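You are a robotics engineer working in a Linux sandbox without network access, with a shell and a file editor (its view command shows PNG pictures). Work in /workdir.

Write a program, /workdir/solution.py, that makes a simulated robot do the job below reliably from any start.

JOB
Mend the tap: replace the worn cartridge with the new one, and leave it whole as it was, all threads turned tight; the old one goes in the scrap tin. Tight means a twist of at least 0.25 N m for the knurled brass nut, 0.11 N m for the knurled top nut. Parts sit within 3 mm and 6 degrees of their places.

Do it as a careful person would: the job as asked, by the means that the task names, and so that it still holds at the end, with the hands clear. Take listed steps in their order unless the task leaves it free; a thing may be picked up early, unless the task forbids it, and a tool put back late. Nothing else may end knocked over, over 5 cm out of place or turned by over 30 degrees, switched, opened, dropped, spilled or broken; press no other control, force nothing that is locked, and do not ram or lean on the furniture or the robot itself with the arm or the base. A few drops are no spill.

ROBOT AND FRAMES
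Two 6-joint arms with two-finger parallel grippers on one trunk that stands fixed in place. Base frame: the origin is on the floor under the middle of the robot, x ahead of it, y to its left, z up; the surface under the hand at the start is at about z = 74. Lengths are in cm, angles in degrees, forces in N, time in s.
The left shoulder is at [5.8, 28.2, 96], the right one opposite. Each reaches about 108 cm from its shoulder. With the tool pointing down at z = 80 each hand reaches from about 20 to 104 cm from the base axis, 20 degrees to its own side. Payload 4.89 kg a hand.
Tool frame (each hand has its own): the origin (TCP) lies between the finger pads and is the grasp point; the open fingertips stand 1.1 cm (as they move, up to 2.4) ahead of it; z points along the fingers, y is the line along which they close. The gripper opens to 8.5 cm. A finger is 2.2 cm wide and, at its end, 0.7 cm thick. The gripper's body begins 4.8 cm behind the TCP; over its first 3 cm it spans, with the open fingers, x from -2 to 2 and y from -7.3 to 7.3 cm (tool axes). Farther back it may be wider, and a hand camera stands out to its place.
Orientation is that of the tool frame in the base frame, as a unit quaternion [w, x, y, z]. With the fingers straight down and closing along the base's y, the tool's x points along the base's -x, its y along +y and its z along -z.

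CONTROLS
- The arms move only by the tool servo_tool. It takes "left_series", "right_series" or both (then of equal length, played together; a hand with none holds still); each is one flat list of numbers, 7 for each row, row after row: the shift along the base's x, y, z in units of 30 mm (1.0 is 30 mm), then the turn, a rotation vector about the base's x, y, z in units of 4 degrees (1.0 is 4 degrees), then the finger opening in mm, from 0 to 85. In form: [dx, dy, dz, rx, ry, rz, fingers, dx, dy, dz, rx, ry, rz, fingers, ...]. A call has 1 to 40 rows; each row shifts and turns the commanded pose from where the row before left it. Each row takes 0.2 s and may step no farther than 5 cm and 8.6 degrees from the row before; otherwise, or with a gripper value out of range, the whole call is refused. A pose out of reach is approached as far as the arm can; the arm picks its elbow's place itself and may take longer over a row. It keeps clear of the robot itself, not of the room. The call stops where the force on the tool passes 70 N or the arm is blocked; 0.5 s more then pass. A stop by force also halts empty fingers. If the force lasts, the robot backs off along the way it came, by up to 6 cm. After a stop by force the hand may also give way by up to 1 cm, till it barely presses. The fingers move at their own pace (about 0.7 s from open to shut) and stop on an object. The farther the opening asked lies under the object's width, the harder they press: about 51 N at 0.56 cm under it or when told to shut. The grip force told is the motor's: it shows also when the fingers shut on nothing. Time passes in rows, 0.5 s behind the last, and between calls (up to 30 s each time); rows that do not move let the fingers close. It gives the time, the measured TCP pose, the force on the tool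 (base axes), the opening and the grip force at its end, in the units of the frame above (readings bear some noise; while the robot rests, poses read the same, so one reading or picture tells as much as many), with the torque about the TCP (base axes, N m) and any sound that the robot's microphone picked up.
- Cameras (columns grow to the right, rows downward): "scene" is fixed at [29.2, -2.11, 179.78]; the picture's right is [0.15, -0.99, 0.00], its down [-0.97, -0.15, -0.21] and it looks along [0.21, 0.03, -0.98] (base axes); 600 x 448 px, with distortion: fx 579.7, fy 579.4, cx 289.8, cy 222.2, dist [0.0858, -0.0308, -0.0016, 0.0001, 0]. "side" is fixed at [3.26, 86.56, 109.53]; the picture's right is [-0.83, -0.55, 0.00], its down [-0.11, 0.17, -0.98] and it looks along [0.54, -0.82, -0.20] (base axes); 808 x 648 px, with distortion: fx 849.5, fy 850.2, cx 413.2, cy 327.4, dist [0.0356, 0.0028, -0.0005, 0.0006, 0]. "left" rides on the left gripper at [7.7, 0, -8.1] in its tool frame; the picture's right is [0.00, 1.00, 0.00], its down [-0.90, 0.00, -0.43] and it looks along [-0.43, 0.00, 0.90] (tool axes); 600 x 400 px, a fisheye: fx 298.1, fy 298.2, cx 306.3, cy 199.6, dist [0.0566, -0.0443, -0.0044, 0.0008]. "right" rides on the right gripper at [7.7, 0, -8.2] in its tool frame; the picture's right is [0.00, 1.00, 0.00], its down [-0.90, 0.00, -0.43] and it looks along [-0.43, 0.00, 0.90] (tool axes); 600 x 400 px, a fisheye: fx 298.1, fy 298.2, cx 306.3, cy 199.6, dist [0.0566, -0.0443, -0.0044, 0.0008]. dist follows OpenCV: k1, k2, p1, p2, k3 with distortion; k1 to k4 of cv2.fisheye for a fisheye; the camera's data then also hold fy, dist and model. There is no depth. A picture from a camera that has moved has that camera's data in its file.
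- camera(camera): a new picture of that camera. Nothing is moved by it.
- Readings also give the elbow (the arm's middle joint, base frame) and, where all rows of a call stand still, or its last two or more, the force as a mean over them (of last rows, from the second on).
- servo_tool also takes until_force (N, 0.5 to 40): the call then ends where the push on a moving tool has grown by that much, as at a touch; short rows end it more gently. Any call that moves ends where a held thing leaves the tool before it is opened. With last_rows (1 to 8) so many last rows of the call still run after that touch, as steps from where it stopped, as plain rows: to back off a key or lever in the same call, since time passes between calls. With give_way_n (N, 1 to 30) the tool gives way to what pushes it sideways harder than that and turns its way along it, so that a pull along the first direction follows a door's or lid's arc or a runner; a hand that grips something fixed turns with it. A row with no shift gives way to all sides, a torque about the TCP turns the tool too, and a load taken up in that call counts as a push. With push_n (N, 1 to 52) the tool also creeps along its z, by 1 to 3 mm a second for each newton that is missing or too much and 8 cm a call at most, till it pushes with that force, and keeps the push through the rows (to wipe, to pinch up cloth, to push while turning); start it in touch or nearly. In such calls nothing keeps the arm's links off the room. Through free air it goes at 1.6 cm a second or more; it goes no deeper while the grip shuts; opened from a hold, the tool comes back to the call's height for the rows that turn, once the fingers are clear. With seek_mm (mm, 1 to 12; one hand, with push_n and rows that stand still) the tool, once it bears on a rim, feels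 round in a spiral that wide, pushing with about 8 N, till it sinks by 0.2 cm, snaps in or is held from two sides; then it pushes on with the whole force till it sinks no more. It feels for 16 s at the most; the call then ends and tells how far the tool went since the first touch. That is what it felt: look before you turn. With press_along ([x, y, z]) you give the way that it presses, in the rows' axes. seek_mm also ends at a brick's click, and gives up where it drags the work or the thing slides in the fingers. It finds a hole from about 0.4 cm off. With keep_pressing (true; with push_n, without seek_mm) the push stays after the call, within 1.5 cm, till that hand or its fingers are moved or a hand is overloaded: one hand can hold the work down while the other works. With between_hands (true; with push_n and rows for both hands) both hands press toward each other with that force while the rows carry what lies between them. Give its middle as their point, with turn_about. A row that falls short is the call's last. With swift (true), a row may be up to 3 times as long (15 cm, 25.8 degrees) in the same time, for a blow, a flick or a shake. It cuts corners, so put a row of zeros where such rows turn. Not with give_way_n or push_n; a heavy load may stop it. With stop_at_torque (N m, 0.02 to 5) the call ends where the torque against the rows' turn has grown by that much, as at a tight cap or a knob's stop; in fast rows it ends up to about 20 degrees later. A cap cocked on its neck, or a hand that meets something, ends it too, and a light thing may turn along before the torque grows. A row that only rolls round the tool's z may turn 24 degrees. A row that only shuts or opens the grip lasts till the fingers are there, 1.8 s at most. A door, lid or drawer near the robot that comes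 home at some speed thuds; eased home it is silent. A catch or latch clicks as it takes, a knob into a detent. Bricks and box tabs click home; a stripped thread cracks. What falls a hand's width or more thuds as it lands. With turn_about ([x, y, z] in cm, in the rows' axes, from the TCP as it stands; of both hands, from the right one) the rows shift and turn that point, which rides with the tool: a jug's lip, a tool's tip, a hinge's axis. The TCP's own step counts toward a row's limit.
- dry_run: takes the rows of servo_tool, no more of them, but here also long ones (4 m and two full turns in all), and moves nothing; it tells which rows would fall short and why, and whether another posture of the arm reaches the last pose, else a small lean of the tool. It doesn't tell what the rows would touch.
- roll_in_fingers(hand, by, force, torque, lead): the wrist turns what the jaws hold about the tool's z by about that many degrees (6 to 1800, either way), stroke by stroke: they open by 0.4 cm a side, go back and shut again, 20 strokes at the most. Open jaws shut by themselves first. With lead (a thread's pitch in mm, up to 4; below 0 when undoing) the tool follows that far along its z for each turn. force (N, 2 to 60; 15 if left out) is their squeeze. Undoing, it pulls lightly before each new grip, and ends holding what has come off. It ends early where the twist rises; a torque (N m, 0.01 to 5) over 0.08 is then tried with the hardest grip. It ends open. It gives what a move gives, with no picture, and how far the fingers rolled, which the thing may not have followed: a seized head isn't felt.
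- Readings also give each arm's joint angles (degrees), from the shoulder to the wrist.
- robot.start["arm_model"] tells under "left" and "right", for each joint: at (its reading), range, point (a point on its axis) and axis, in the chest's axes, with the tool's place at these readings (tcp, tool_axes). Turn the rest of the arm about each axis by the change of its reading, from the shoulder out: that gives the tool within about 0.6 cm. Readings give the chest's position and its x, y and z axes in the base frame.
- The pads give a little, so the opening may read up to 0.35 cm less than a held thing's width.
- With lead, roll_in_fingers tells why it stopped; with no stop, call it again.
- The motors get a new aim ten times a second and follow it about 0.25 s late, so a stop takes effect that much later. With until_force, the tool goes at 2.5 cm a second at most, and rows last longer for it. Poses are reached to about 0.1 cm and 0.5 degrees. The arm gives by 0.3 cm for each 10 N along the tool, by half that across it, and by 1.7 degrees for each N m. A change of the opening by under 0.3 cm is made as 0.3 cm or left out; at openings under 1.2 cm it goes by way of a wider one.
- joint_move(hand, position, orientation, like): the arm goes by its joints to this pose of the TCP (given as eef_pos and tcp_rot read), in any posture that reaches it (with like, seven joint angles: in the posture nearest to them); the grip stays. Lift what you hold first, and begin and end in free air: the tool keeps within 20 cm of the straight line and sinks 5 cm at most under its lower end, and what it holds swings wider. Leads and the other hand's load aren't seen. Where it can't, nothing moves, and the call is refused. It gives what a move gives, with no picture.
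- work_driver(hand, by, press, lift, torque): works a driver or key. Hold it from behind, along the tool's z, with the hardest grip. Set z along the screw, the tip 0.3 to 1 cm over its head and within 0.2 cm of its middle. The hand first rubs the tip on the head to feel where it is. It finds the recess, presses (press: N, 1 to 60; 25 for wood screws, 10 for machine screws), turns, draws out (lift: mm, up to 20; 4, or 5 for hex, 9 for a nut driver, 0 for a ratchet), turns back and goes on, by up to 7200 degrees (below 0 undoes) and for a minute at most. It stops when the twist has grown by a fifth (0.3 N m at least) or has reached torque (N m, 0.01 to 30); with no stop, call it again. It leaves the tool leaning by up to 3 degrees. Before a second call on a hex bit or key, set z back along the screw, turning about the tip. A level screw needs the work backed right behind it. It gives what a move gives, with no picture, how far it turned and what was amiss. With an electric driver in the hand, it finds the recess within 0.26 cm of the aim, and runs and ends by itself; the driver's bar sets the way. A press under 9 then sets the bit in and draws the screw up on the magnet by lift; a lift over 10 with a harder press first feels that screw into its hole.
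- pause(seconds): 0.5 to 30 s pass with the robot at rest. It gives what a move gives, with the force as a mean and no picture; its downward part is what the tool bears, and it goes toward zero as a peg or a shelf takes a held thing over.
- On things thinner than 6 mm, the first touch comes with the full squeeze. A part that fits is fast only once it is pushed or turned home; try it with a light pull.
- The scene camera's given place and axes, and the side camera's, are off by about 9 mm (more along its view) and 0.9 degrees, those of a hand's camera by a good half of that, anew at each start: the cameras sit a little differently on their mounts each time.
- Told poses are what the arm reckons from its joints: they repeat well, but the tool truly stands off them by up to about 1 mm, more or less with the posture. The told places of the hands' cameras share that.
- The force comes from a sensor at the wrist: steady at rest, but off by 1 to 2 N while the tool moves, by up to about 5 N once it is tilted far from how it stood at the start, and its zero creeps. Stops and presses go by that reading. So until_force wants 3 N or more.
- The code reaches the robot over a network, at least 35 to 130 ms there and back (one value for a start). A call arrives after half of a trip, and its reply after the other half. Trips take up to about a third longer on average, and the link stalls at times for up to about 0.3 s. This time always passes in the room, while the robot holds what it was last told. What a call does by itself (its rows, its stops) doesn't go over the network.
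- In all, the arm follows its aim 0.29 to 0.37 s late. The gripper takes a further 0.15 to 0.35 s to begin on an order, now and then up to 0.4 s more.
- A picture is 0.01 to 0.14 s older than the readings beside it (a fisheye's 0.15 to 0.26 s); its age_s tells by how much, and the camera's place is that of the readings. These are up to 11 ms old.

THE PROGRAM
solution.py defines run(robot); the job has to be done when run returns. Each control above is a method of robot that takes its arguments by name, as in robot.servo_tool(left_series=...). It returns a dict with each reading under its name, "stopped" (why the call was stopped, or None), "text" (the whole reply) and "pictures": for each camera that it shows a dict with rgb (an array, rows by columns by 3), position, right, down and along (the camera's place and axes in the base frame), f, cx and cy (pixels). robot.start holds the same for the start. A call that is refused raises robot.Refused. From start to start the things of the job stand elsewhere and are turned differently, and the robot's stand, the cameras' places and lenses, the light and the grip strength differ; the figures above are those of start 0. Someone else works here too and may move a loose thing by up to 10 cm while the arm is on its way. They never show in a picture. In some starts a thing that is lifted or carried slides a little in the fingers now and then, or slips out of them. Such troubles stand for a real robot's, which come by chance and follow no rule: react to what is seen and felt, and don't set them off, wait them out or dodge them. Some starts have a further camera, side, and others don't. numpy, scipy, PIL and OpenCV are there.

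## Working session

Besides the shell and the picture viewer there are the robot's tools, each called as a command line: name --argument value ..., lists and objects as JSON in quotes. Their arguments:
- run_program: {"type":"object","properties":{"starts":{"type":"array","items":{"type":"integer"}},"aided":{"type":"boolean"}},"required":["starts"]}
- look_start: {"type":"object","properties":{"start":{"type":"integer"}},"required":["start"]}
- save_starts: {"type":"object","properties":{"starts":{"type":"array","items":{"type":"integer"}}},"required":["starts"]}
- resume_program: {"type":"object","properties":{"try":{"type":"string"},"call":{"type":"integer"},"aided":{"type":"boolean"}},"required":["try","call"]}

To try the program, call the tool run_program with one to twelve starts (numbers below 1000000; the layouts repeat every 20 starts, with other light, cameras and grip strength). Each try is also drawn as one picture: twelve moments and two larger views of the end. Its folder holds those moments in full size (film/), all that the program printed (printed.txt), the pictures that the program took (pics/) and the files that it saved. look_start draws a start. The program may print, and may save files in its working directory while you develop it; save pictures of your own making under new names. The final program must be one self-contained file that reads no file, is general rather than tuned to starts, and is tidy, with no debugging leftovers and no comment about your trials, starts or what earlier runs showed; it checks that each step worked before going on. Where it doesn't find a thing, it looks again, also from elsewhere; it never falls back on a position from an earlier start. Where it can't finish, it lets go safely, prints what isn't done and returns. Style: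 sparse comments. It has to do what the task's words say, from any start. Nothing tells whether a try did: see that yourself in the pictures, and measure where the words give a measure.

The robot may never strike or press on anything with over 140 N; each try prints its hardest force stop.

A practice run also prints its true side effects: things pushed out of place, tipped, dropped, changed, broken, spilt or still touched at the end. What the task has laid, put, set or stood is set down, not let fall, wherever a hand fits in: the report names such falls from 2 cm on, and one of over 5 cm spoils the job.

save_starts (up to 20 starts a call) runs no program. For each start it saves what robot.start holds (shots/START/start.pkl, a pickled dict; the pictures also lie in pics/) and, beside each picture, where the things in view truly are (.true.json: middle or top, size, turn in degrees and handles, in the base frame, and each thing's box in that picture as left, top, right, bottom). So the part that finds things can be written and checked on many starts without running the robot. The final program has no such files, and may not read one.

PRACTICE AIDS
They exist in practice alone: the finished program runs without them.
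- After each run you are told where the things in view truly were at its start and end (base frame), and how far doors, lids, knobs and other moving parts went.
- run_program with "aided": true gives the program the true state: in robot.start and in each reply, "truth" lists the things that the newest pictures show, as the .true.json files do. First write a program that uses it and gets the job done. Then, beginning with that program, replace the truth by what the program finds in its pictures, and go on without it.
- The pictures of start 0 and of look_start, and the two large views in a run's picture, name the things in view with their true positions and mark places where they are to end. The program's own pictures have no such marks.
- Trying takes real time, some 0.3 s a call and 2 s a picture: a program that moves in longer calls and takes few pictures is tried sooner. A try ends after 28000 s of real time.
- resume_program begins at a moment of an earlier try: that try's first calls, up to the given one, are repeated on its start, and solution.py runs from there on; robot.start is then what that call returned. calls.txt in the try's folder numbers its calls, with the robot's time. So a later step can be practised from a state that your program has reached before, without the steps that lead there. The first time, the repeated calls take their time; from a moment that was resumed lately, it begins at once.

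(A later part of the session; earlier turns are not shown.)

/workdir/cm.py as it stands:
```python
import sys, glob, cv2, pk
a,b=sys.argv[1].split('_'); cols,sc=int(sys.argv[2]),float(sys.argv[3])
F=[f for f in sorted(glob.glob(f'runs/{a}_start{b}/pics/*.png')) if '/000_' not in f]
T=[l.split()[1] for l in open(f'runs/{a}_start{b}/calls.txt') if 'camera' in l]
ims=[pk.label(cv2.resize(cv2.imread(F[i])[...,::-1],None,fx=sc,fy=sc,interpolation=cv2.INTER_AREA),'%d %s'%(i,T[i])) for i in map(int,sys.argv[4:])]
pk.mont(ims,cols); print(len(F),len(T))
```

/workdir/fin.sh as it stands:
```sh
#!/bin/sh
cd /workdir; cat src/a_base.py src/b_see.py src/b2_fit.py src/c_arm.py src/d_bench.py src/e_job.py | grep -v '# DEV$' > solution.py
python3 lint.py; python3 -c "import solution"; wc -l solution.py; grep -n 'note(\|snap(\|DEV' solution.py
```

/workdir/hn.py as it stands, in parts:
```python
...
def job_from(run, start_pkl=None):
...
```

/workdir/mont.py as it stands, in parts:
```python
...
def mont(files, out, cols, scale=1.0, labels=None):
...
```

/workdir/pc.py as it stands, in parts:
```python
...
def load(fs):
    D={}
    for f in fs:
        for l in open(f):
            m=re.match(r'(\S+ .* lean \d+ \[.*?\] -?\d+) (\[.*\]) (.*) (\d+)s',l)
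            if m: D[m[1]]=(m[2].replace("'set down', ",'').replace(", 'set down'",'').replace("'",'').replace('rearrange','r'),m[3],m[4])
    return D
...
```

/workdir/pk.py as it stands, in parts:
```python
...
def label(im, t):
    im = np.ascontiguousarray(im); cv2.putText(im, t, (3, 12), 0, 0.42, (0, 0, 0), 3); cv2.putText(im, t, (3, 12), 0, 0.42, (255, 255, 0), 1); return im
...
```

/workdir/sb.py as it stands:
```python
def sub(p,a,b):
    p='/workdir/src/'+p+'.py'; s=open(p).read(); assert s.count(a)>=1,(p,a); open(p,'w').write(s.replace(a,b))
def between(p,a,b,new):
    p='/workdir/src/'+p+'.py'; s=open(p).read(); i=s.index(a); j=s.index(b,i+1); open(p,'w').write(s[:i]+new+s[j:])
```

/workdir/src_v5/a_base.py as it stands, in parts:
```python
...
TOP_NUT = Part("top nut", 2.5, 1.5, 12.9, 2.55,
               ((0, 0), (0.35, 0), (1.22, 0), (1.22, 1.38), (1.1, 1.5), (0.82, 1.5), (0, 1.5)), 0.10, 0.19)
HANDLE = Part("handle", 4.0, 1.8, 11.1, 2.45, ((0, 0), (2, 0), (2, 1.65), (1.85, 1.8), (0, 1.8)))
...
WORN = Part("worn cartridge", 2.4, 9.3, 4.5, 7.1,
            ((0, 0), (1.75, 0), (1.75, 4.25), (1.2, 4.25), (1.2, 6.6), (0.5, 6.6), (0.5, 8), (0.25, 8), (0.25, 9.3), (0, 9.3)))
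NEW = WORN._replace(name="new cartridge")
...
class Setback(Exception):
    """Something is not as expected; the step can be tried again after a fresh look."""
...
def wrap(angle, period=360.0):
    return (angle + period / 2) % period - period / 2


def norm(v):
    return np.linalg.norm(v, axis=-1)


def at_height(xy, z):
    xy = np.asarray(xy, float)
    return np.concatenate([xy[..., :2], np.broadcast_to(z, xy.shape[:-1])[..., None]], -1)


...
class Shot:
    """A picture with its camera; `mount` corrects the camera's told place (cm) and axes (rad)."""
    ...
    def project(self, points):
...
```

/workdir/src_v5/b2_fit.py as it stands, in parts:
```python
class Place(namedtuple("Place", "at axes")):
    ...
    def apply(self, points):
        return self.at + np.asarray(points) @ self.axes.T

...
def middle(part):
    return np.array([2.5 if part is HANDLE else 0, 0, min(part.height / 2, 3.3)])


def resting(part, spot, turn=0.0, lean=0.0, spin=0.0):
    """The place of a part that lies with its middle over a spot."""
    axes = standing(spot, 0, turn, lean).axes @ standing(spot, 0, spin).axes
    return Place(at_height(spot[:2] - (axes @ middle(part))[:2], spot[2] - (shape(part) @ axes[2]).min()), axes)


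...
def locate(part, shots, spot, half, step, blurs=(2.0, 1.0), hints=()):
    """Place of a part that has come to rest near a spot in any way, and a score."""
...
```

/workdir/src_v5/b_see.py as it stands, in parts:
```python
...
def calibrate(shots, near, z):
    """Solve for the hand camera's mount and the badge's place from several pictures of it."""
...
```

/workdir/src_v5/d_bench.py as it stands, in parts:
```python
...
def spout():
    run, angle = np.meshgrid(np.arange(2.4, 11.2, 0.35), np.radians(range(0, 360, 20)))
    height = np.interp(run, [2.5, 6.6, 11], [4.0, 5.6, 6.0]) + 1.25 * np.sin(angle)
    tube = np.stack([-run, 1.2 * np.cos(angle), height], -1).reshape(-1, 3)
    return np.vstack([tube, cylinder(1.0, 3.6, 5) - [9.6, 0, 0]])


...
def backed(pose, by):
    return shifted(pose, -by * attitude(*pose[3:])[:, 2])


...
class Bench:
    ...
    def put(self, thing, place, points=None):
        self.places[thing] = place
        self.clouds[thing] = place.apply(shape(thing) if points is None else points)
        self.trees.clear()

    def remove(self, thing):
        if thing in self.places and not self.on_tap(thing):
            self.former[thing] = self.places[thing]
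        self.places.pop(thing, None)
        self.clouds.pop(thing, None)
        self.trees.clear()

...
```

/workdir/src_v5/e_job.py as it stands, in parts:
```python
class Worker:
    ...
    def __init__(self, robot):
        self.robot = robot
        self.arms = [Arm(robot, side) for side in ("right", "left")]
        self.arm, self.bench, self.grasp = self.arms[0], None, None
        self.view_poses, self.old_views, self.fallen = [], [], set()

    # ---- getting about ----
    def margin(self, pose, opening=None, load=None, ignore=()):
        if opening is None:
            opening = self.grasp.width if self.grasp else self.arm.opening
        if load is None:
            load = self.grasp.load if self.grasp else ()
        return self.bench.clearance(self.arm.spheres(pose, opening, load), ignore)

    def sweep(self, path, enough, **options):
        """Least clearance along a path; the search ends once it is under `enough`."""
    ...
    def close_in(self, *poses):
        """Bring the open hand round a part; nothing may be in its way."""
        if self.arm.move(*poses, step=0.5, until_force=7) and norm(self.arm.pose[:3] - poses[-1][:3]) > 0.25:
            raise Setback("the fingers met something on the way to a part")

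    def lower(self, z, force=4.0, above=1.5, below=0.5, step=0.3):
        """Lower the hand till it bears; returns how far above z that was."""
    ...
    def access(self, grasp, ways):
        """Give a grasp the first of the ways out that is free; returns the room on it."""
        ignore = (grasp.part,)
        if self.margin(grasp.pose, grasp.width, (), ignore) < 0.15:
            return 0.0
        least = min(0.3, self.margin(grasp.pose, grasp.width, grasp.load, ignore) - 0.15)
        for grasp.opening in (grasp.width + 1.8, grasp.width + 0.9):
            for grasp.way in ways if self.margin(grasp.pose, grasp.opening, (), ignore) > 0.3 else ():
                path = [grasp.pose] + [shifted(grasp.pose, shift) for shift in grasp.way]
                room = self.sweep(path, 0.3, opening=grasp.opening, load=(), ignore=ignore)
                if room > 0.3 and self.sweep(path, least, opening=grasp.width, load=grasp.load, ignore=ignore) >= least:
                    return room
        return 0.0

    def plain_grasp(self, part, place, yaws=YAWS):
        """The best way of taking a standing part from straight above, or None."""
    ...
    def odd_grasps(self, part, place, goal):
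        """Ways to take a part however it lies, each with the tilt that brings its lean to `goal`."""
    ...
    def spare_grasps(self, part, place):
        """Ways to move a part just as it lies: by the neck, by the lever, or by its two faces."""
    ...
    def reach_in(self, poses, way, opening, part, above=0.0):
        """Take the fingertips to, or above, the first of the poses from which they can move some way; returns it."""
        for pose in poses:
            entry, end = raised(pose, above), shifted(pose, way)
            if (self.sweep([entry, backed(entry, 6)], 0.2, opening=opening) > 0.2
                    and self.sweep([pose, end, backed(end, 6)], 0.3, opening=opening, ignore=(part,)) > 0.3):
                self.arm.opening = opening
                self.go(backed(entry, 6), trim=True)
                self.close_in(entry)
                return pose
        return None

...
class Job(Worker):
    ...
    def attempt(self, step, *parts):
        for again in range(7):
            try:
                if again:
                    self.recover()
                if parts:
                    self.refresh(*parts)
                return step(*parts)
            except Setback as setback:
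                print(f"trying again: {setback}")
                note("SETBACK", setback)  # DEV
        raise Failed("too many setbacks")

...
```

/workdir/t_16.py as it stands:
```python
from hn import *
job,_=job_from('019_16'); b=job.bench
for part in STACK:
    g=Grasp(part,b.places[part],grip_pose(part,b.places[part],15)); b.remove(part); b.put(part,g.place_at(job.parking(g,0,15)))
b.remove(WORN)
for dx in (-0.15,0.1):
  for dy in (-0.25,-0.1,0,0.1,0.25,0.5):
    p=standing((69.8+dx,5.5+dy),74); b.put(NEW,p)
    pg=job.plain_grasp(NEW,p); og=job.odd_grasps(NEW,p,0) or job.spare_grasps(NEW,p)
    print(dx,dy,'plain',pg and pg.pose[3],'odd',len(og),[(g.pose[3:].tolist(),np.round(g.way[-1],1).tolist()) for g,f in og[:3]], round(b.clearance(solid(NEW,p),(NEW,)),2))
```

```bash
cd /workdir; grep camera runs/037_start427/calls.txt | awk '{printf "%d:%s(%s) ", NR-1,$2,$1}'; echo; echo; grep camera runs/037_start424/calls.txt | awk '{printf "%d:%s(%s) ", NR-1,$2,$1}'
```

```text
0:7.5(5) 1:7.5(6) 2:7.6(7) 3:13.7(10) 4:16.0(12) 5:18.1(14) 6:21.4(16) 7:24.7(18) 8:29.5(20) 9:32.2(22) 10:33.9(24) 11:35.4(26) 12:37.3(28) 13:40.5(30) 14:42.0(32) 15:43.9(34) 16:55.9(39) 17:58.2(41) 18:60.4(43) 19:158.8(98) 20:161.1(100) 21:163.3(102) 22:186.9(112) 23:189.2(114) 24:191.4(116) 25:207.7(118) 26:210.6(120) 27:213.4(122) 28:216.6(124) 29:225.2(126) 30:227.6(128) 31:229.7(130) 32:257.7(143) 33:260.0(145) 34:262.1(147) 35:357.5(203) 36:359.9(205) 37:362.0(207) 38:390.0(220) 39:392.4(222) 40:394.5(224) 41:421.4(236) 42:423.7(238) 43:425.9(240) 44:430.3(242) 45:432.6(244) 46:434.7(246) 47:440.2(248) 48:442.6(250) 49:454.9(257) 50:484.6(278) 51:488.7(280) 52:491.0(282) 53:493.1(284) 54:497.9(286) 55:509.3(292) 56:521.6(298) 57:523.9(300) 58:526.0(302) 59:531.8(304) 60:545.8(312) 61:643.8(371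) 62:646.1(373) 63:648.2(375) 64:652.6(377) 65:667.0(386) 66:694.6(403) 67:697.0(405) 68:699.1(407) 69:703.3(409) 70:706.2(411) 71:709.0(413) 72:712.1(415) 73:740.9(423) 74:744.5(425) 75:748.0(427) 76:750.6(429) 77:782.6(437) 78:785.4(439) 79:789.0(441) 80:791.4(443) 81:824.4(449) 82:826.7(451) 83:828.8(453) 84:833.4(455) 85:836.9(457) 86:840.7(459) 87:843.2(461) 88:866.6(468) 89:868.9(470) 90:871.0(472) 91:875.6(474) 92:880.6(476) 93:883.4(478) 94:885.9(480) 95:909.3(487) 96:911.6(489) 97:913.8(491) 98:918.3(493) 99:923.3(495) 100:926.0(497) 101:928.5(499) 102:951.2(505) 103:953.5(507) 104:955.6(509) 105:960.2(511) 106:963.7(513) 107:967.4(515) 108:970.0(517) 109:1004.9(530) 110:1008.5(532) 111:1012.0(534) 112:1014.4(536) 113:1026.8(539) 114:1043.4(548) 115:1051.3(554) 116:1062.7(562) 117:1065.7(564) 118:1068.0(566) 119:1070.2(568) 120:1075.6(570) 121:1091.0(579) 122:1193.2(643) 123:1195.5(645) 124:1197.6(647) 

0:7.9(5) 1:8.0(6) 2:8.0(7) 3:14.1(10) 4:16.4(12) 5:18.8(14) 6:21.9(16) 7:25.0(18) 8:29.8(20) 9:32.5(22) 10:34.3(24) 11:35.8(26) 12:37.7(28) 13:40.9(30) 14:42.4(32) 15:44.3(34) 16:58.4(41) 17:60.7(43) 18:63.1(45) 19:154.3(100) 20:156.6(102) 21:159.0(104) 22:185.6(117) 23:188.0(119) 24:190.3(121) 25:219.5(134) 26:221.8(136) 27:224.2(138) 28:320.3(192) 29:322.6(194) 30:324.9(196) 31:350.4(208) 32:352.7(210) 33:355.0(212) 34:381.3(224) 35:383.6(226) 36:386.0(228) 37:390.4(230) 38:392.7(232) 39:395.0(234) 40:400.9(236) 41:403.9(238) 42:416.9(245) 43:446.2(264) 44:450.5(266) 45:452.8(268) 46:455.2(270) 47:460.1(272) 48:474.2(281) 49:485.2(287) 50:487.5(289) 51:489.8(291) 52:494.5(293) 53:507.8(300) 54:510.2(302) 55:512.5(304) 56:520.0(306) 57:523.5(308) 58:527.5(310) 59:529.8(312) 60:535.4(314) 61:549.0(321) 62:647.2(378) 63:649.6(380) 64:651.9(382) 65:656.9(384) 66:671.4(393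) 67:701.1(412) 68:703.4(414) 69:705.7(416) 70:710.2(418) 71:722.0(424) 72:730.0(430) 73:733.2(432) 74:735.6(434) 75:737.9(436) 76:742.6(438) 77:757.3(446) 78:853.3(507) 79:855.6(509) 80:857.9(511) 
```

View /workdir/runs/037_start427/film.png

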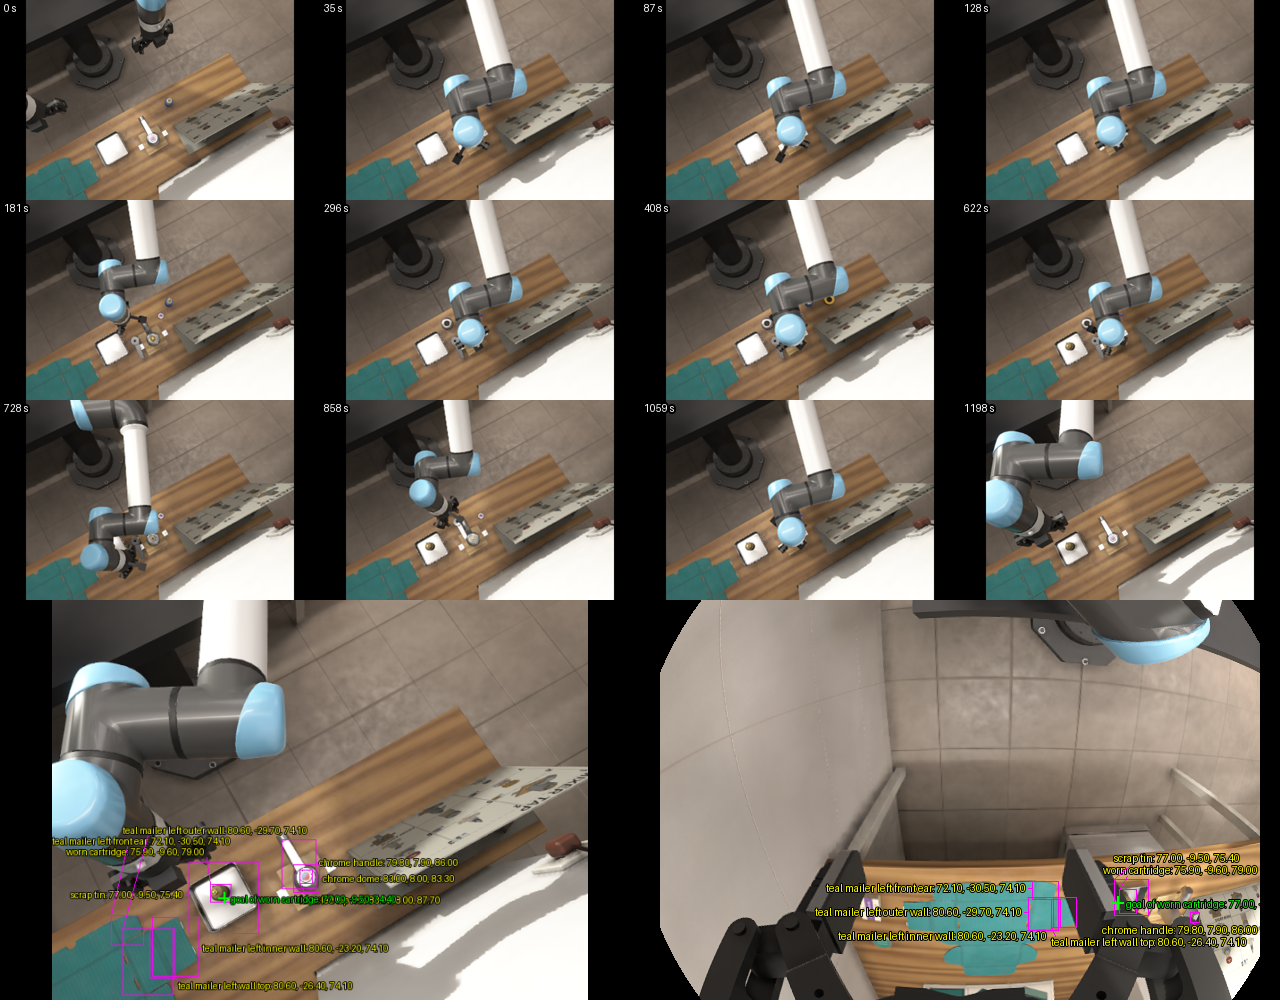

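```bash
cd /workdir; python3 cm.py 037_427 4 0.6 24 25 69 70 73 74 77 78 79 80 83 86 91 92 105 109
```

```text
125 125
```

View /workdir/v/m.png

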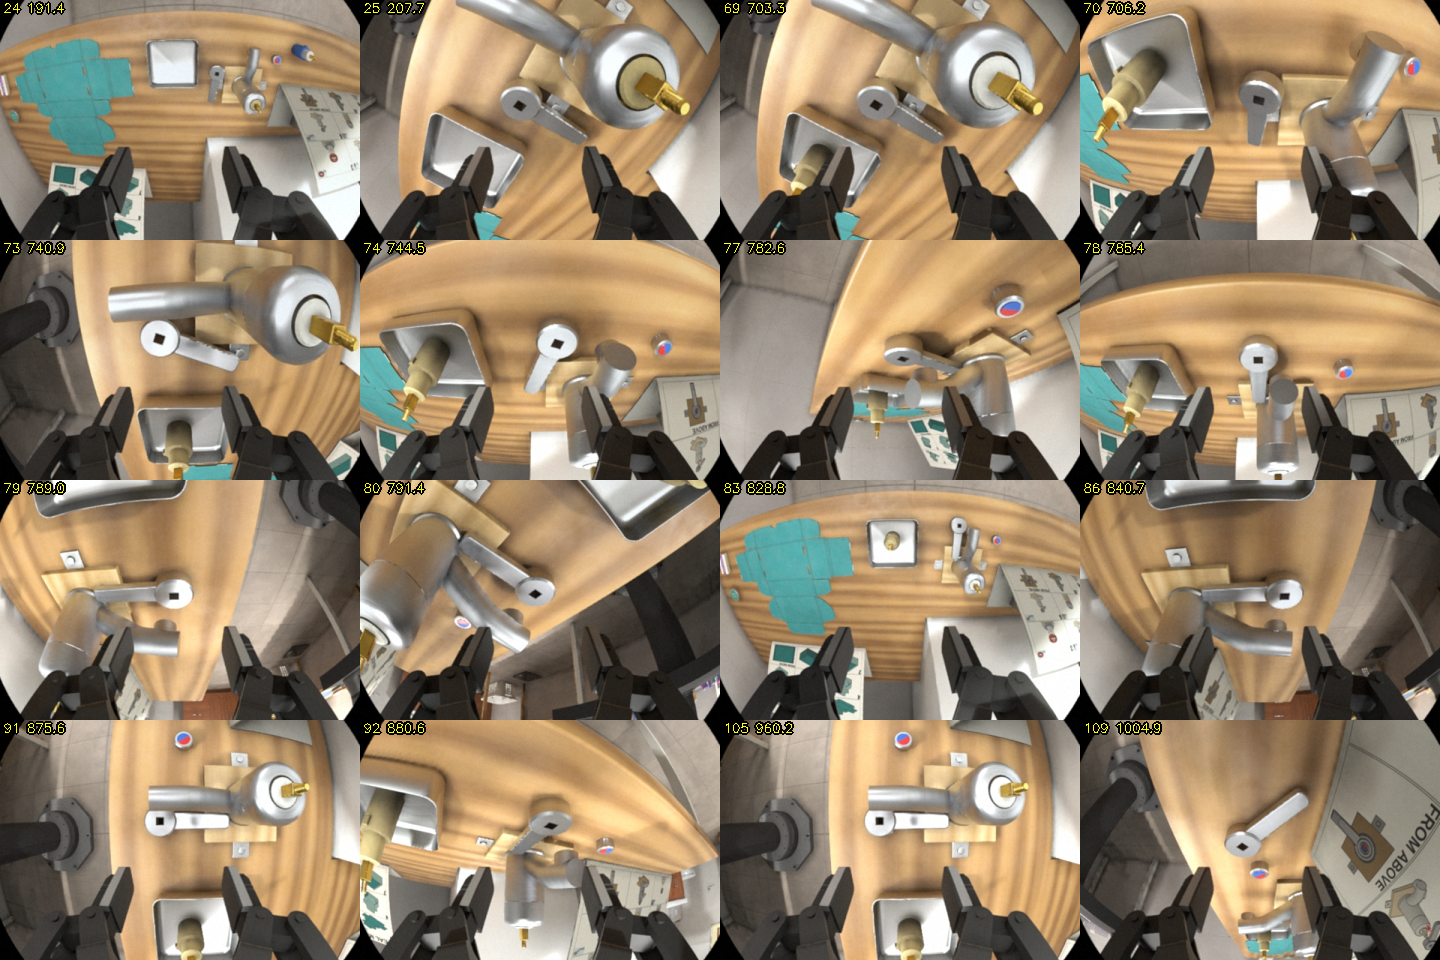

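```bash
cd /workdir; cat src/c_arm.py; cat > t_427.py <<'EOF'
from hn import *
import json
job,_=job_from('030_307'); b=job.bench
F=[f for f in sorted(glob.glob('runs/037_start427/pics/*.png')) if '/000_' not in f]
D=lambda i: dict(json.load(open(F[i][:-3]+'json')),rgb=cv2.imread(F[i])[...,::-1].copy())
sh=[Shot(D(i)) for i in range(3,16)]
mount,tap=calibrate(sh,np.array([83,8,74.]),88.4); print(mount,tap,b.tap)
job.arm.mount=mount
for p in (TOP_NUT,HANDLE,NEW,WORN): b.remove(p)
for ids in ((77,78,79,80),(84,85,86,87),(91,92,93,94),(98,99,100,101),(105,106,107,108)):
    S=[Shot(D(i),mount) for i in ids]
    place,score=locate(HANDLE,S,np.array([74.,4.6,74]),3.0,0.2)
    print(ids,place.at,place.lean,place.turn,score)
    if place.lean<6: place=resting(HANDLE, at_height(place.apply(middle(HANDLE)), 74.0), place.turn)
    b.put(HANDLE,place)
    print(' plain',job.plain_grasp(HANDLE,place))
    for g,f in (job.odd_grasps(HANDLE,place,0))[:4]: print('  odd',g.pose,g.opening,np.round(g.way,1).tolist(),job.margin(g.pose,g.opening,(),(HANDLE,)))
    for g,f in (job.spare_grasps(HANDLE,place))[:4]: print('  spare',g.pose,g.opening,np.round(g.way,1).tolist())
EOF
timeout 500 python3 t_427.py
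```

```text
class Arm:
    """One arm: its commanded pose, its moves and its shape."""

    def __init__(self, robot, side):
        self.robot, self.side, self.reply = robot, side, robot.start
        self.inward = 1.0 if side == "right" else -1.0
        self.base = np.array(robot.start["chest position"]) + robot.start["arm_model"][side]["point"][0]
        self.mount, self.loaded = np.zeros(6), False
        self.pose = np.zeros(5)
        self.pose = self.measured()
        self.opening = min(self.gap, 8.5)

    def read(self, name):
        return np.array(self.reply[f"{self.side}_{name}"], float)

    @property
    def gap(self):
        return float(self.read("finger_gap"))

    @property
    def force(self):
        return self.read("mean force" if f"{self.side}_mean force" in self.reply else "ft_force")

    @property
    def axes(self):
        w, x, y, z = self.read("tcp_rot")
        return Rotation.from_quat([x, y, z, w]).as_matrix()

    def measured(self):
        axes = self.axes
        yaw = self.pose[3] + wrap(bearing(axes[:, 1]) - 90 - self.pose[3])
        return np.array([*self.read("eef_pos"), yaw, np.degrees(np.arctan2(-axes[2, 0], -axes[2, 2]))])

    def row(self, shift=(0, 0, 0), turn=(0, 0, 0)):
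        return [*(np.array(shift) / 3), *(np.array(turn) / 4), 10 * self.opening]

    def rows_to(self, goal, step=3.0, turn_step=8.0):
        start, change = self.pose, np.array(goal, float) - self.pose
        if norm(change[:3]) > 1e-6 or abs(change[4]) > 1e-6:
            turn_step = min(turn_step, 8.0)
        count = int(np.ceil(max(norm(change[:3]) / step, norm(change[3:]) / turn_step) - 1e-6))
        turns = [attitude(*(start + change * i / max(count, 1))[3:]) for i in range(count + 1)]
        self.pose = start + change
        return [self.row(change[:3] / count, Rotation.from_matrix(b @ a.T).as_rotvec(degrees=True))
                for a, b in zip(turns, turns[1:])]

    def send(self, rows, **options):
        """Play rows; returns why they were stopped, if they were."""
        for i in range(0, len(rows), 40):
            series = [float(value) for row in rows[i:i + 40] for value in row]
            self.reply = self.robot.servo_tool(**{f"{self.side}_series": series}, **options)
            stopped = self.reply["stopped"]
            if stopped:
                now = self.measured()
                self.pose = np.where(np.abs(now - self.pose) > [0.2, 0.2, 0, 1, 1], now, self.pose)
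                return stopped
        return None

    def move(self, *goals, step=3.0, turn_step=22.0, rest=0, **options):
        rows = []
        for goal in goals:
            leg = self.rows_to(goal, step, turn_step)
            rows += [self.row()] * bool(rows and leg) + leg
        stopped = self.send(rows + [self.row()] * rest, **options)
        if stopped and "left the tool" in stopped:
            if self.loaded:
                raise Setback("it slipped out of the fingers")
            return self.move(goals[-1], step=step, turn_step=turn_step, rest=rest, **options)
        return stopped

    def at(self, z=None, yaw=None):
        pose = self.pose.copy()
        pose[2:4] = pose[2] if z is None else z, pose[3] if yaw is None else yaw
        return pose

    def trim(self, slack=1.0):
        """Take out what the hand stands off its commanded pose."""
        for _ in range(2):
            shift = self.pose[:3] - self.read("eef_pos")
            turn = Rotation.from_matrix(attitude(*self.pose[3:]) @ self.axes.T).as_rotvec(degrees=True)
            if norm(shift) < 0.07 * slack and norm(turn) < 0.6 * slack:
                return
            if norm(shift) > 1.5 or norm(turn) > 6:
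                raise Setback("the hand did not get where it was sent")
            self.send([self.row(0.7 * shift, 0.7 * turn), self.row()])

    def push(self, force):
        self.send([self.row()] * 12, push_n=force)
        self.pose[2] = self.read("eef_pos")[2]

    def fingers(self, opening):
        self.opening = float(np.clip(opening, 0, 8.5))
        self.send([self.row()])

    def look(self):
        return Shot(self.robot.camera(camera=self.side)["pictures"][self.side], self.mount)

    def joints(self, pose):
        """Centres of shoulder, elbow and wrist joints, or None where the pose is out of easy reach."""
        along = attitude(*pose[3:])[:, 2]
        wrist = pose[:3] - 24.2 * along
        span = norm((wrist - self.base)[:2])
        if span < 30:
            return None
        pan = bearing(wrist - self.base) - self.inward * np.degrees(np.arcsin(13.4 / span))
        side = at_height(heading(pan + 90), 0.0)
        bend = np.cross(along, side)
        middle = wrist - 10 * bend / norm(bend)
        first = middle - 12.7 * self.inward * side
        shoulder = self.base + 0.7 * self.inward * side
        reach = norm(first - shoulder)
        if not 30 < reach < 80.6 or abs(pose[3] - pan) > 168:
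            return None
        line = (first - shoulder) / reach
        run = (42.5 ** 2 - 39.2 ** 2 + reach ** 2) / (2 * reach)
        return shoulder, shoulder + run * line + np.sqrt(42.5 ** 2 - run ** 2) * np.cross(line, side), first, middle, wrist

    def spheres(self, pose, opening, load=()):
        """Spheres [x, y, z, radius] that cover hand, load and forearm; None where out of reach."""
        joints = self.joints(pose)
        if joints is None:
            return None
        _, elbow, first, middle, wrist = joints
        half, tip = opening / 2, fingertips(opening)
        finger = [(x, half + 0.35, tip - z, 0.5) for x in (-0.7, 0.7) for z in (0.45, 1.3, 2.2, 3.1)]
        finger += [(0, half + 0.9, tip - 4.6, 1.4), (0, half + 1.6, tip - 6.3, 1.6), (0, 4.2 + 0.3 * half, -6.2, 1.8)]
        finger += [(x, y, z, 0.9) for x in (-1.2, 1.2) for y, z in ((half + 0.7, tip - 6), (half / 2 + 1, -6))]
        hand = finger + [(x, -y, z, r) for x, y, z, r in finger]
        hand += [(x, y, -z, 2.4) for x in (-2.7, 2.2) for y in (-2, 2) for z in (10.2, 13)]
        hand += [(0, 0, -z, 4.2) for z in (9.3, 15, 18, 21)] + [(8.0, 0, -9.0, 2.2), (5.5, 0, -11, 1.5), *load]
        hand = np.array(hand)
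        hand[:, :3] = pose[:3] + hand[:, :3] @ attitude(*pose[3:]).T
        links = np.concatenate([np.linspace(wrist, middle + 0.3 * (middle - wrist), 4), np.linspace(middle, first, 3),
                                np.linspace(first, elbow, 9)])
        return np.concatenate([hand, at_radius(links, 5.2)])


def at_radius(points, radius):
    return np.column_stack([points, np.full(len(points), radius)])


def fingertips(opening):
    """How far the fingertips stand ahead of the grasp point."""
    return float(np.interp(opening, [0, 2.4, 4.1, 5.4, 7.0, 8.5], [2.4, 2.33, 2.2, 2.0, 1.65, 1.1]))
[ 0.44  0.01  0.74 -0.    0.01  0.01] [83.02  7.94] [83.  8. 74.]
(77, 78, 79, 80) [72.54  5.72 74.07] 2.209670297118165 -0.5536045640859943 0.4735801918287187
 plain None
  odd [  72.15    5.52   76.58 -150.    -15.  ] 5.8 [[-1.5, -0.8, 6.3]] 0.5317382093832644
  odd [72.15  5.52 76.58 30.   15.  ] 5.8 [[-1.5, -0.8, 6.3]] 0.5317382093832644
  odd [  71.81    5.33   76.6  -150.    -30.  ] 5.8 [[-2.8, -1.6, 5.6]] 1.331715203426765
  odd [71.81  5.33 76.6  30.   30.  ] 5.8 [[-2.8, -1.6, 5.6]] 1.331715203426765
(84, 85, 86, 87) [72.5   5.74 74.  ] 1.721253553014163 0.21447245687826078 0.49538367255252785
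 plain None
  odd [  72.11    5.54   76.58 -150.    -15.  ] 5.8 [[-1.5, -0.8, 6.3]] 0.5679764586360149
  odd [72.11  5.54 76.58 30.   15.  ] 5.8 [[-1.5, -0.8, 6.3]] 0.5679764586360149
  odd [  71.78    5.35   76.6  -150.    -30.  ] 5.8 [[-2.8, -1.6, 5.6]] 1.3665355708287532
  odd [71.78  5.35 76.6  30.   30.  ] 5.8 [[-2.8, -1.6, 5.6]] 1.3665355708287532
(91, 92, 93, 94) [72.5   5.7  74.07] 1.5497388598262836 0.27836795590872393 0.47862307289480427
 plain None
  odd [  72.12    5.5    76.58 -150.    -15.  ] 5.8 [[-1.5, -0.8, 6.3]] 0.5625393876337103
  odd [72.12  5.5  76.58 30.   15.  ] 5.8 [[-1.5, -0.8, 6.3]] 0.5625393876337103
  odd [  71.79    5.31   76.6  -150.    -30.  ] 5.8 [[-2.8, -1.6, 5.6]] 1.3576429339336082
  odd [71.79  5.31 76.6  30.   30.  ] 5.8 [[-2.8, -1.6, 5.6]] 1.3576429339336082
(98, 99, 100, 101) [72.49  5.66 74.07] 1.8255683579226756 0.2774232670239141 0.48417070865663986
 plain None
  odd [  72.11    5.47   76.58 -150.    -15.  ] 5.8 [[-1.5, -0.8, 6.3]] 0.5725159050515211
  odd [72.11  5.47 76.58 30.   15.  ] 5.8 [[-1.5, -0.8, 6.3]] 0.5725159050515211
  odd [  71.78    5.28   76.6  -150.    -30.  ] 5.8 [[-2.8, -1.6, 5.6]] 1.3679046672476272
  odd [71.78  5.28 76.6  30.   30.  ] 5.8 [[-2.8, -1.6, 5.6]] 1.3679046672476272
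(105, 106, 107, 108) [72.54  5.7  74.05] 3.0411420032846124 -1.3135724667764976 0.4889299007837224
 plain None
  odd [  71.72    5.51   76.6  -165.    -30.  ] 5.8 [[-3.1, -0.8, 5.6]] 0.8243660603771348
  odd [71.72  5.51 76.6  15.   30.  ] 5.8 [[-3.1, -0.8, 5.6]] 0.8243660603771348
  odd [  71.4     5.42   76.52 -165.    -45.  ] 5.8 [[-4.4, -1.2, 4.6]] 1.0761956801120378
  odd [71.4   5.42 76.52 15.   45.  ] 5.8 [[-4.4, -1.2, 4.6]] 1.0761956801120378
```

```bash
cd /workdir; cat > t_427b.py <<'EOF'
from hn import *
import json
F=[f for f in sorted(glob.glob('runs/037_start427/pics/*.png')) if '/000_' not in f]
D=lambda i: dict(json.load(open(F[i][:-3]+'json')),rgb=cv2.imread(F[i])[...,::-1].copy())
sh=[Shot(D(i)) for i in range(3,16)]
mount,tap=calibrate(sh,np.array([83,8,74.]),88.4); tap=np.array([*tap,74]); ims=[]
for i in (91,79,86,73,77,80):
    s=Shot(D(i),mount); k=4; c=s.project(tap+[-9,0,5]).astype(int); l,t=max(c[0]-55,0),max(c[1]-45,0)
    im=cv2.resize(s.rgb[t:t+90,l:l+110],None,fx=k,fy=k,interpolation=cv2.INTER_CUBIC)
    for p in (s.project(spout()+tap)-[l,t]+0.5)*k: cv2.circle(im,tuple(p.astype(int).tolist()),1,(255,0,0),-1)
    ims.append(pk.label(im,str(i)))
pk.mont(ims,3)
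EOF
python3 t_427b.py
```

```text
(no output)
```

View /workdir/v/m.png

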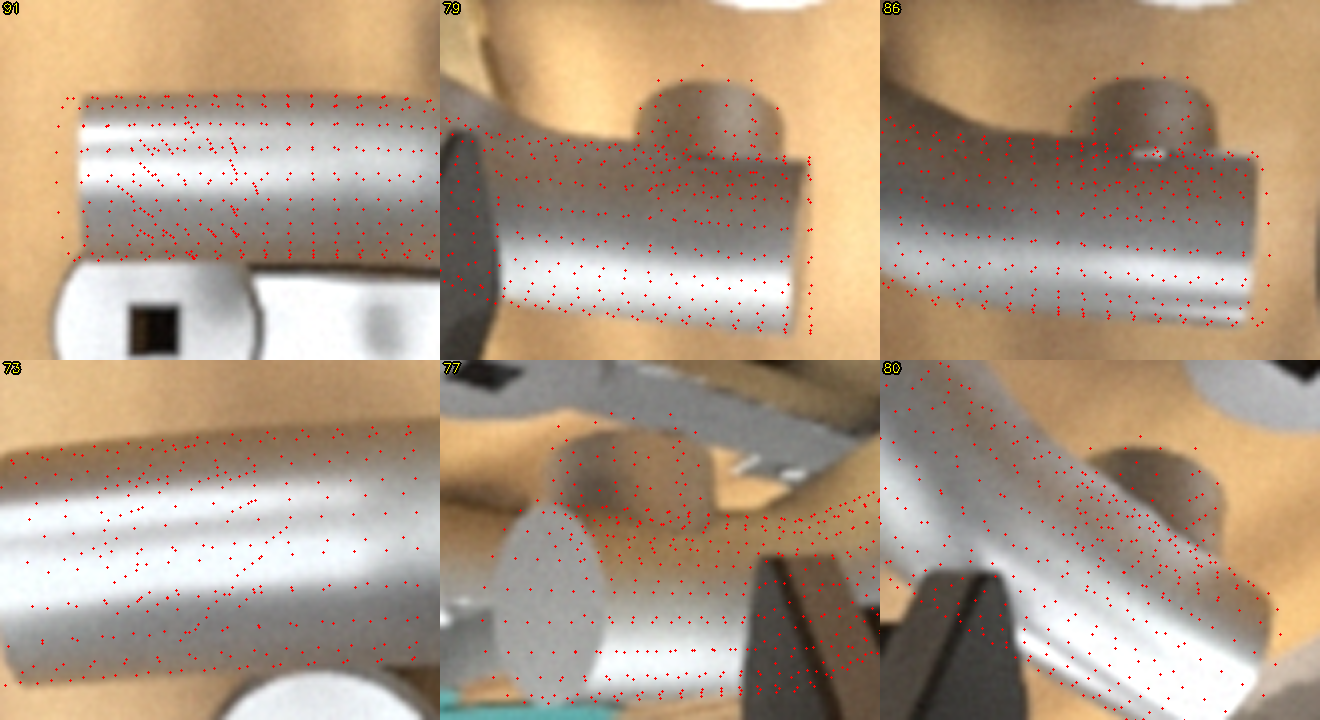

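```bash
cd /workdir; python3 - <<'EOF'
from sb import *
sub('c_arm','''        finger += [(x, y, z, 0.9) for x in (-1.2, 1.2) for y, z in ((half + 0.7, tip - 6), (half / 2 + 1, -6))]
''','''        link = (half + 0.7, tip - 6), (0.6 * half + 0.9, -4.8), (half / 2 + 1, -6)
        finger += [(x, y, z, 0.9) for x in (-1.2, 1.2) for y, z in link]
''')
sub('e_job','''        self.view_poses, self.old_views, self.fallen = [], [], set()
''','''        self.view_poses, self.old_views, self.blocked, self.fallen = [], [], [], set()
''')
sub('e_job','''> 0.25:
            raise Setback("the fingers met something on the way to a part")
''','''> 0.25:
            self.blocked.append(poses[-1])
            raise Setback("the fingers met something on the way to a part")

    def was_blocked(self, pose):
        return any(norm(pose[:3] - other[:3]) < 0.8 and abs(wrap(pose[3] - other[3])) + abs(pose[4] - other[4]) < 10
                   for other in self.blocked)
''')
sub('e_job','''        if self.margin(grasp.pose, grasp.width, (), ignore) < 0.15:
''','''        if self.was_blocked(grasp.pose) or self.margin(grasp.pose, grasp.width, (), ignore) < 0.15:
''')
sub('e_job','''            if (self.sweep([entry, backed(entry, 6)], 0.2, opening=opening) > 0.2
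''','''            if (not self.was_blocked(entry) and self.sweep([entry, backed(entry, 6)], 0.2, opening=opening) > 0.2
''')
sub('e_job','for again in range(7):','for again in range(10):')
EOF
timeout 250 python3 t_427.py; timeout 200 python3 t_16.py
```

```text
[ 0.44  0.01  0.74 -0.    0.01  0.01] [83.02  7.94] [83.  8. 74.]
(77, 78, 79, 80) [72.54  5.72 74.07] 2.209670297118165 -0.5536045640859943 0.4735801918287187
 plain None
  odd [  71.81    5.33   76.6  -150.    -30.  ] 5.8 [[-2.8, -1.6, 5.6]] 1.331715203426765
  odd [71.81  5.33 76.6  30.   30.  ] 5.8 [[-2.8, -1.6, 5.6]] 1.331715203426765
  odd [  71.74    5.52   76.6  -165.    -30.  ] 5.8 [[-3.1, -0.8, 5.6]] 0.8162876377536343
  odd [71.74  5.52 76.6  15.   30.  ] 5.8 [[-3.1, -0.8, 5.6]] 0.816287637753635
(84, 85, 86, 87) [72.5   5.74 74.  ] 1.721253553014163 0.21447245687826078 0.49538367255252785
 plain None
  odd [  71.78    5.35   76.6  -150.    -30.  ] 5.8 [[-2.8, -1.6, 5.6]] 1.3665355708287532
  odd [71.78  5.35 76.6  30.   30.  ] 5.8 [[-2.8, -1.6, 5.6]] 1.3665355708287532
  odd [  71.7     5.54   76.6  -165.    -30.  ] 5.8 [[-3.1, -0.8, 5.6]] 0.8498975043463528
  odd [71.7   5.54 76.6  15.   30.  ] 5.8 [[-3.1, -0.8, 5.6]] 0.8498975043463535
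(91, 92, 93, 94) [72.5   5.7  74.07] 1.5497388598262836 0.27836795590872393 0.47862307289480427
 plain None
  odd [  71.79    5.31   76.6  -150.    -30.  ] 5.8 [[-2.8, -1.6, 5.6]] 1.3576429339336082
  odd [71.79  5.31 76.6  30.   30.  ] 5.8 [[-2.8, -1.6, 5.6]] 1.3576429339336082
  odd [  71.71    5.5    76.6  -165.    -30.  ] 5.8 [[-3.1, -0.8, 5.6]] 0.8298954751023833
  odd [71.71  5.5  76.6  15.   30.  ] 5.8 [[-3.1, -0.8, 5.6]] 0.8298954751023833
(98, 99, 100, 101) [72.49  5.66 74.07] 1.8255683579226756 0.2774232670239141 0.48417070865663986
 plain None
  odd [  71.78    5.28   76.6  -150.    -30.  ] 5.8 [[-2.8, -1.6, 5.6]] 1.3679046672476272
  odd [71.78  5.28 76.6  30.   30.  ] 5.8 [[-2.8, -1.6, 5.6]] 1.3679046672476272
  odd [  71.7     5.47   76.6  -165.    -30.  ] 5.8 [[-3.1, -0.8, 5.6]] 0.8271713764810735
  odd [71.7   5.47 76.6  15.   30.  ] 5.8 [[-3.1, -0.8, 5.6]] 0.8271713764810735
(105, 106, 107, 108) [72.54  5.7  74.05] 3.0411420032846124 -1.3135724667764976 0.4889299007837224
 plain None
  odd [  71.72    5.51   76.6  -165.    -30.  ] 5.8 [[-3.1, -0.8, 5.6]] 0.8243660603771348
  odd [71.72  5.51 76.6  15.   30.  ] 5.8 [[-3.1, -0.8, 5.6]] 0.8243660603771348
  odd [  71.4     5.42   76.52 -165.    -45.  ] 5.8 [[-4.4, -1.2, 4.6]] 1.0761956801120378
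  odd [71.4   5.42 76.52 15.   45.  ] 5.8 [[-4.4, -1.2, 4.6]] 1.0761956801120378
-0.15 -0.25 plain None odd 2 [([-90.0, 0.0], [-0.0, 2.5, 6.5]), ([90.0, 0.0], [0.0, 2.5, 6.5])] -0.06
-0.15 -0.1 plain None odd 2 [([-90.0, 0.0], [-0.0, 2.5, 6.5]), ([90.0, 0.0], [0.0, 2.5, 6.5])] -0.0
-0.15 0 plain None odd 2 [([-90.0, 0.0], [-0.0, 2.5, 6.5]), ([90.0, 0.0], [0.0, 2.5, 6.5])] 0.04
-0.15 0.1 plain None odd 5 [([-90.0, 0.0], [-0.0, 2.5, 6.5]), ([90.0, 0.0], [0.0, 2.5, 6.5]), ([-75.0, 0.0], [-0.6, 2.4, 6.5])] 0.12
-0.15 0.25 plain None odd 5 [([-90.0, 0.0], [-0.0, 2.5, 6.5]), ([90.0, 0.0], [0.0, 2.5, 6.5]), ([-75.0, 0.0], [-0.6, 2.4, 6.5])] 0.26
-0.15 0.5 plain None odd 2 [([90.0, -15.0], [0.0, 1.7, 6.3]), ([-90.0, 15.0], [-0.0, 1.7, 6.3])] 0.51
0.1 -0.25 plain None odd 2 [([-90.0, 0.0], [-0.0, 2.5, 6.5]), ([90.0, 0.0], [0.0, 2.5, 6.5])] -0.02
0.1 -0.1 plain None odd 2 [([-90.0, 0.0], [-0.0, 2.5, 6.5]), ([90.0, 0.0], [0.0, 2.5, 6.5])] 0.02
0.1 0 plain None odd 2 [([-90.0, 0.0], [-0.0, 2.5, 6.5]), ([90.0, 0.0], [0.0, 2.5, 6.5])] 0.06
0.1 0.1 plain None odd 5 [([-90.0, 0.0], [-0.0, 2.5, 6.5]), ([90.0, 0.0], [0.0, 2.5, 6.5]), ([-75.0, 0.0], [-0.6, 2.4, 6.5])] 0.13
0.1 0.25 plain None odd 5 [([-90.0, 0.0], [-0.0, 2.5, 6.5]), ([90.0, 0.0], [0.0, 2.5, 6.5]), ([-75.0, 0.0], [-0.6, 2.4, 6.5])] 0.27
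0.1 0.5 plain None odd 2 [([-90.0, 15.0], [-0.0, 1.7, 6.3]), ([90.0, -15.0], [0.0, 1.7, 6.3])] 0.51
```

```bash
cd /workdir; ./fin.sh; md5sum solution.py; rm -rf src_v6; cp -r src src_v6
```

```text
longest 127 []
1876 solution.py
69c5148b2db7b012bcafedc53254d4c1  solution.py
```

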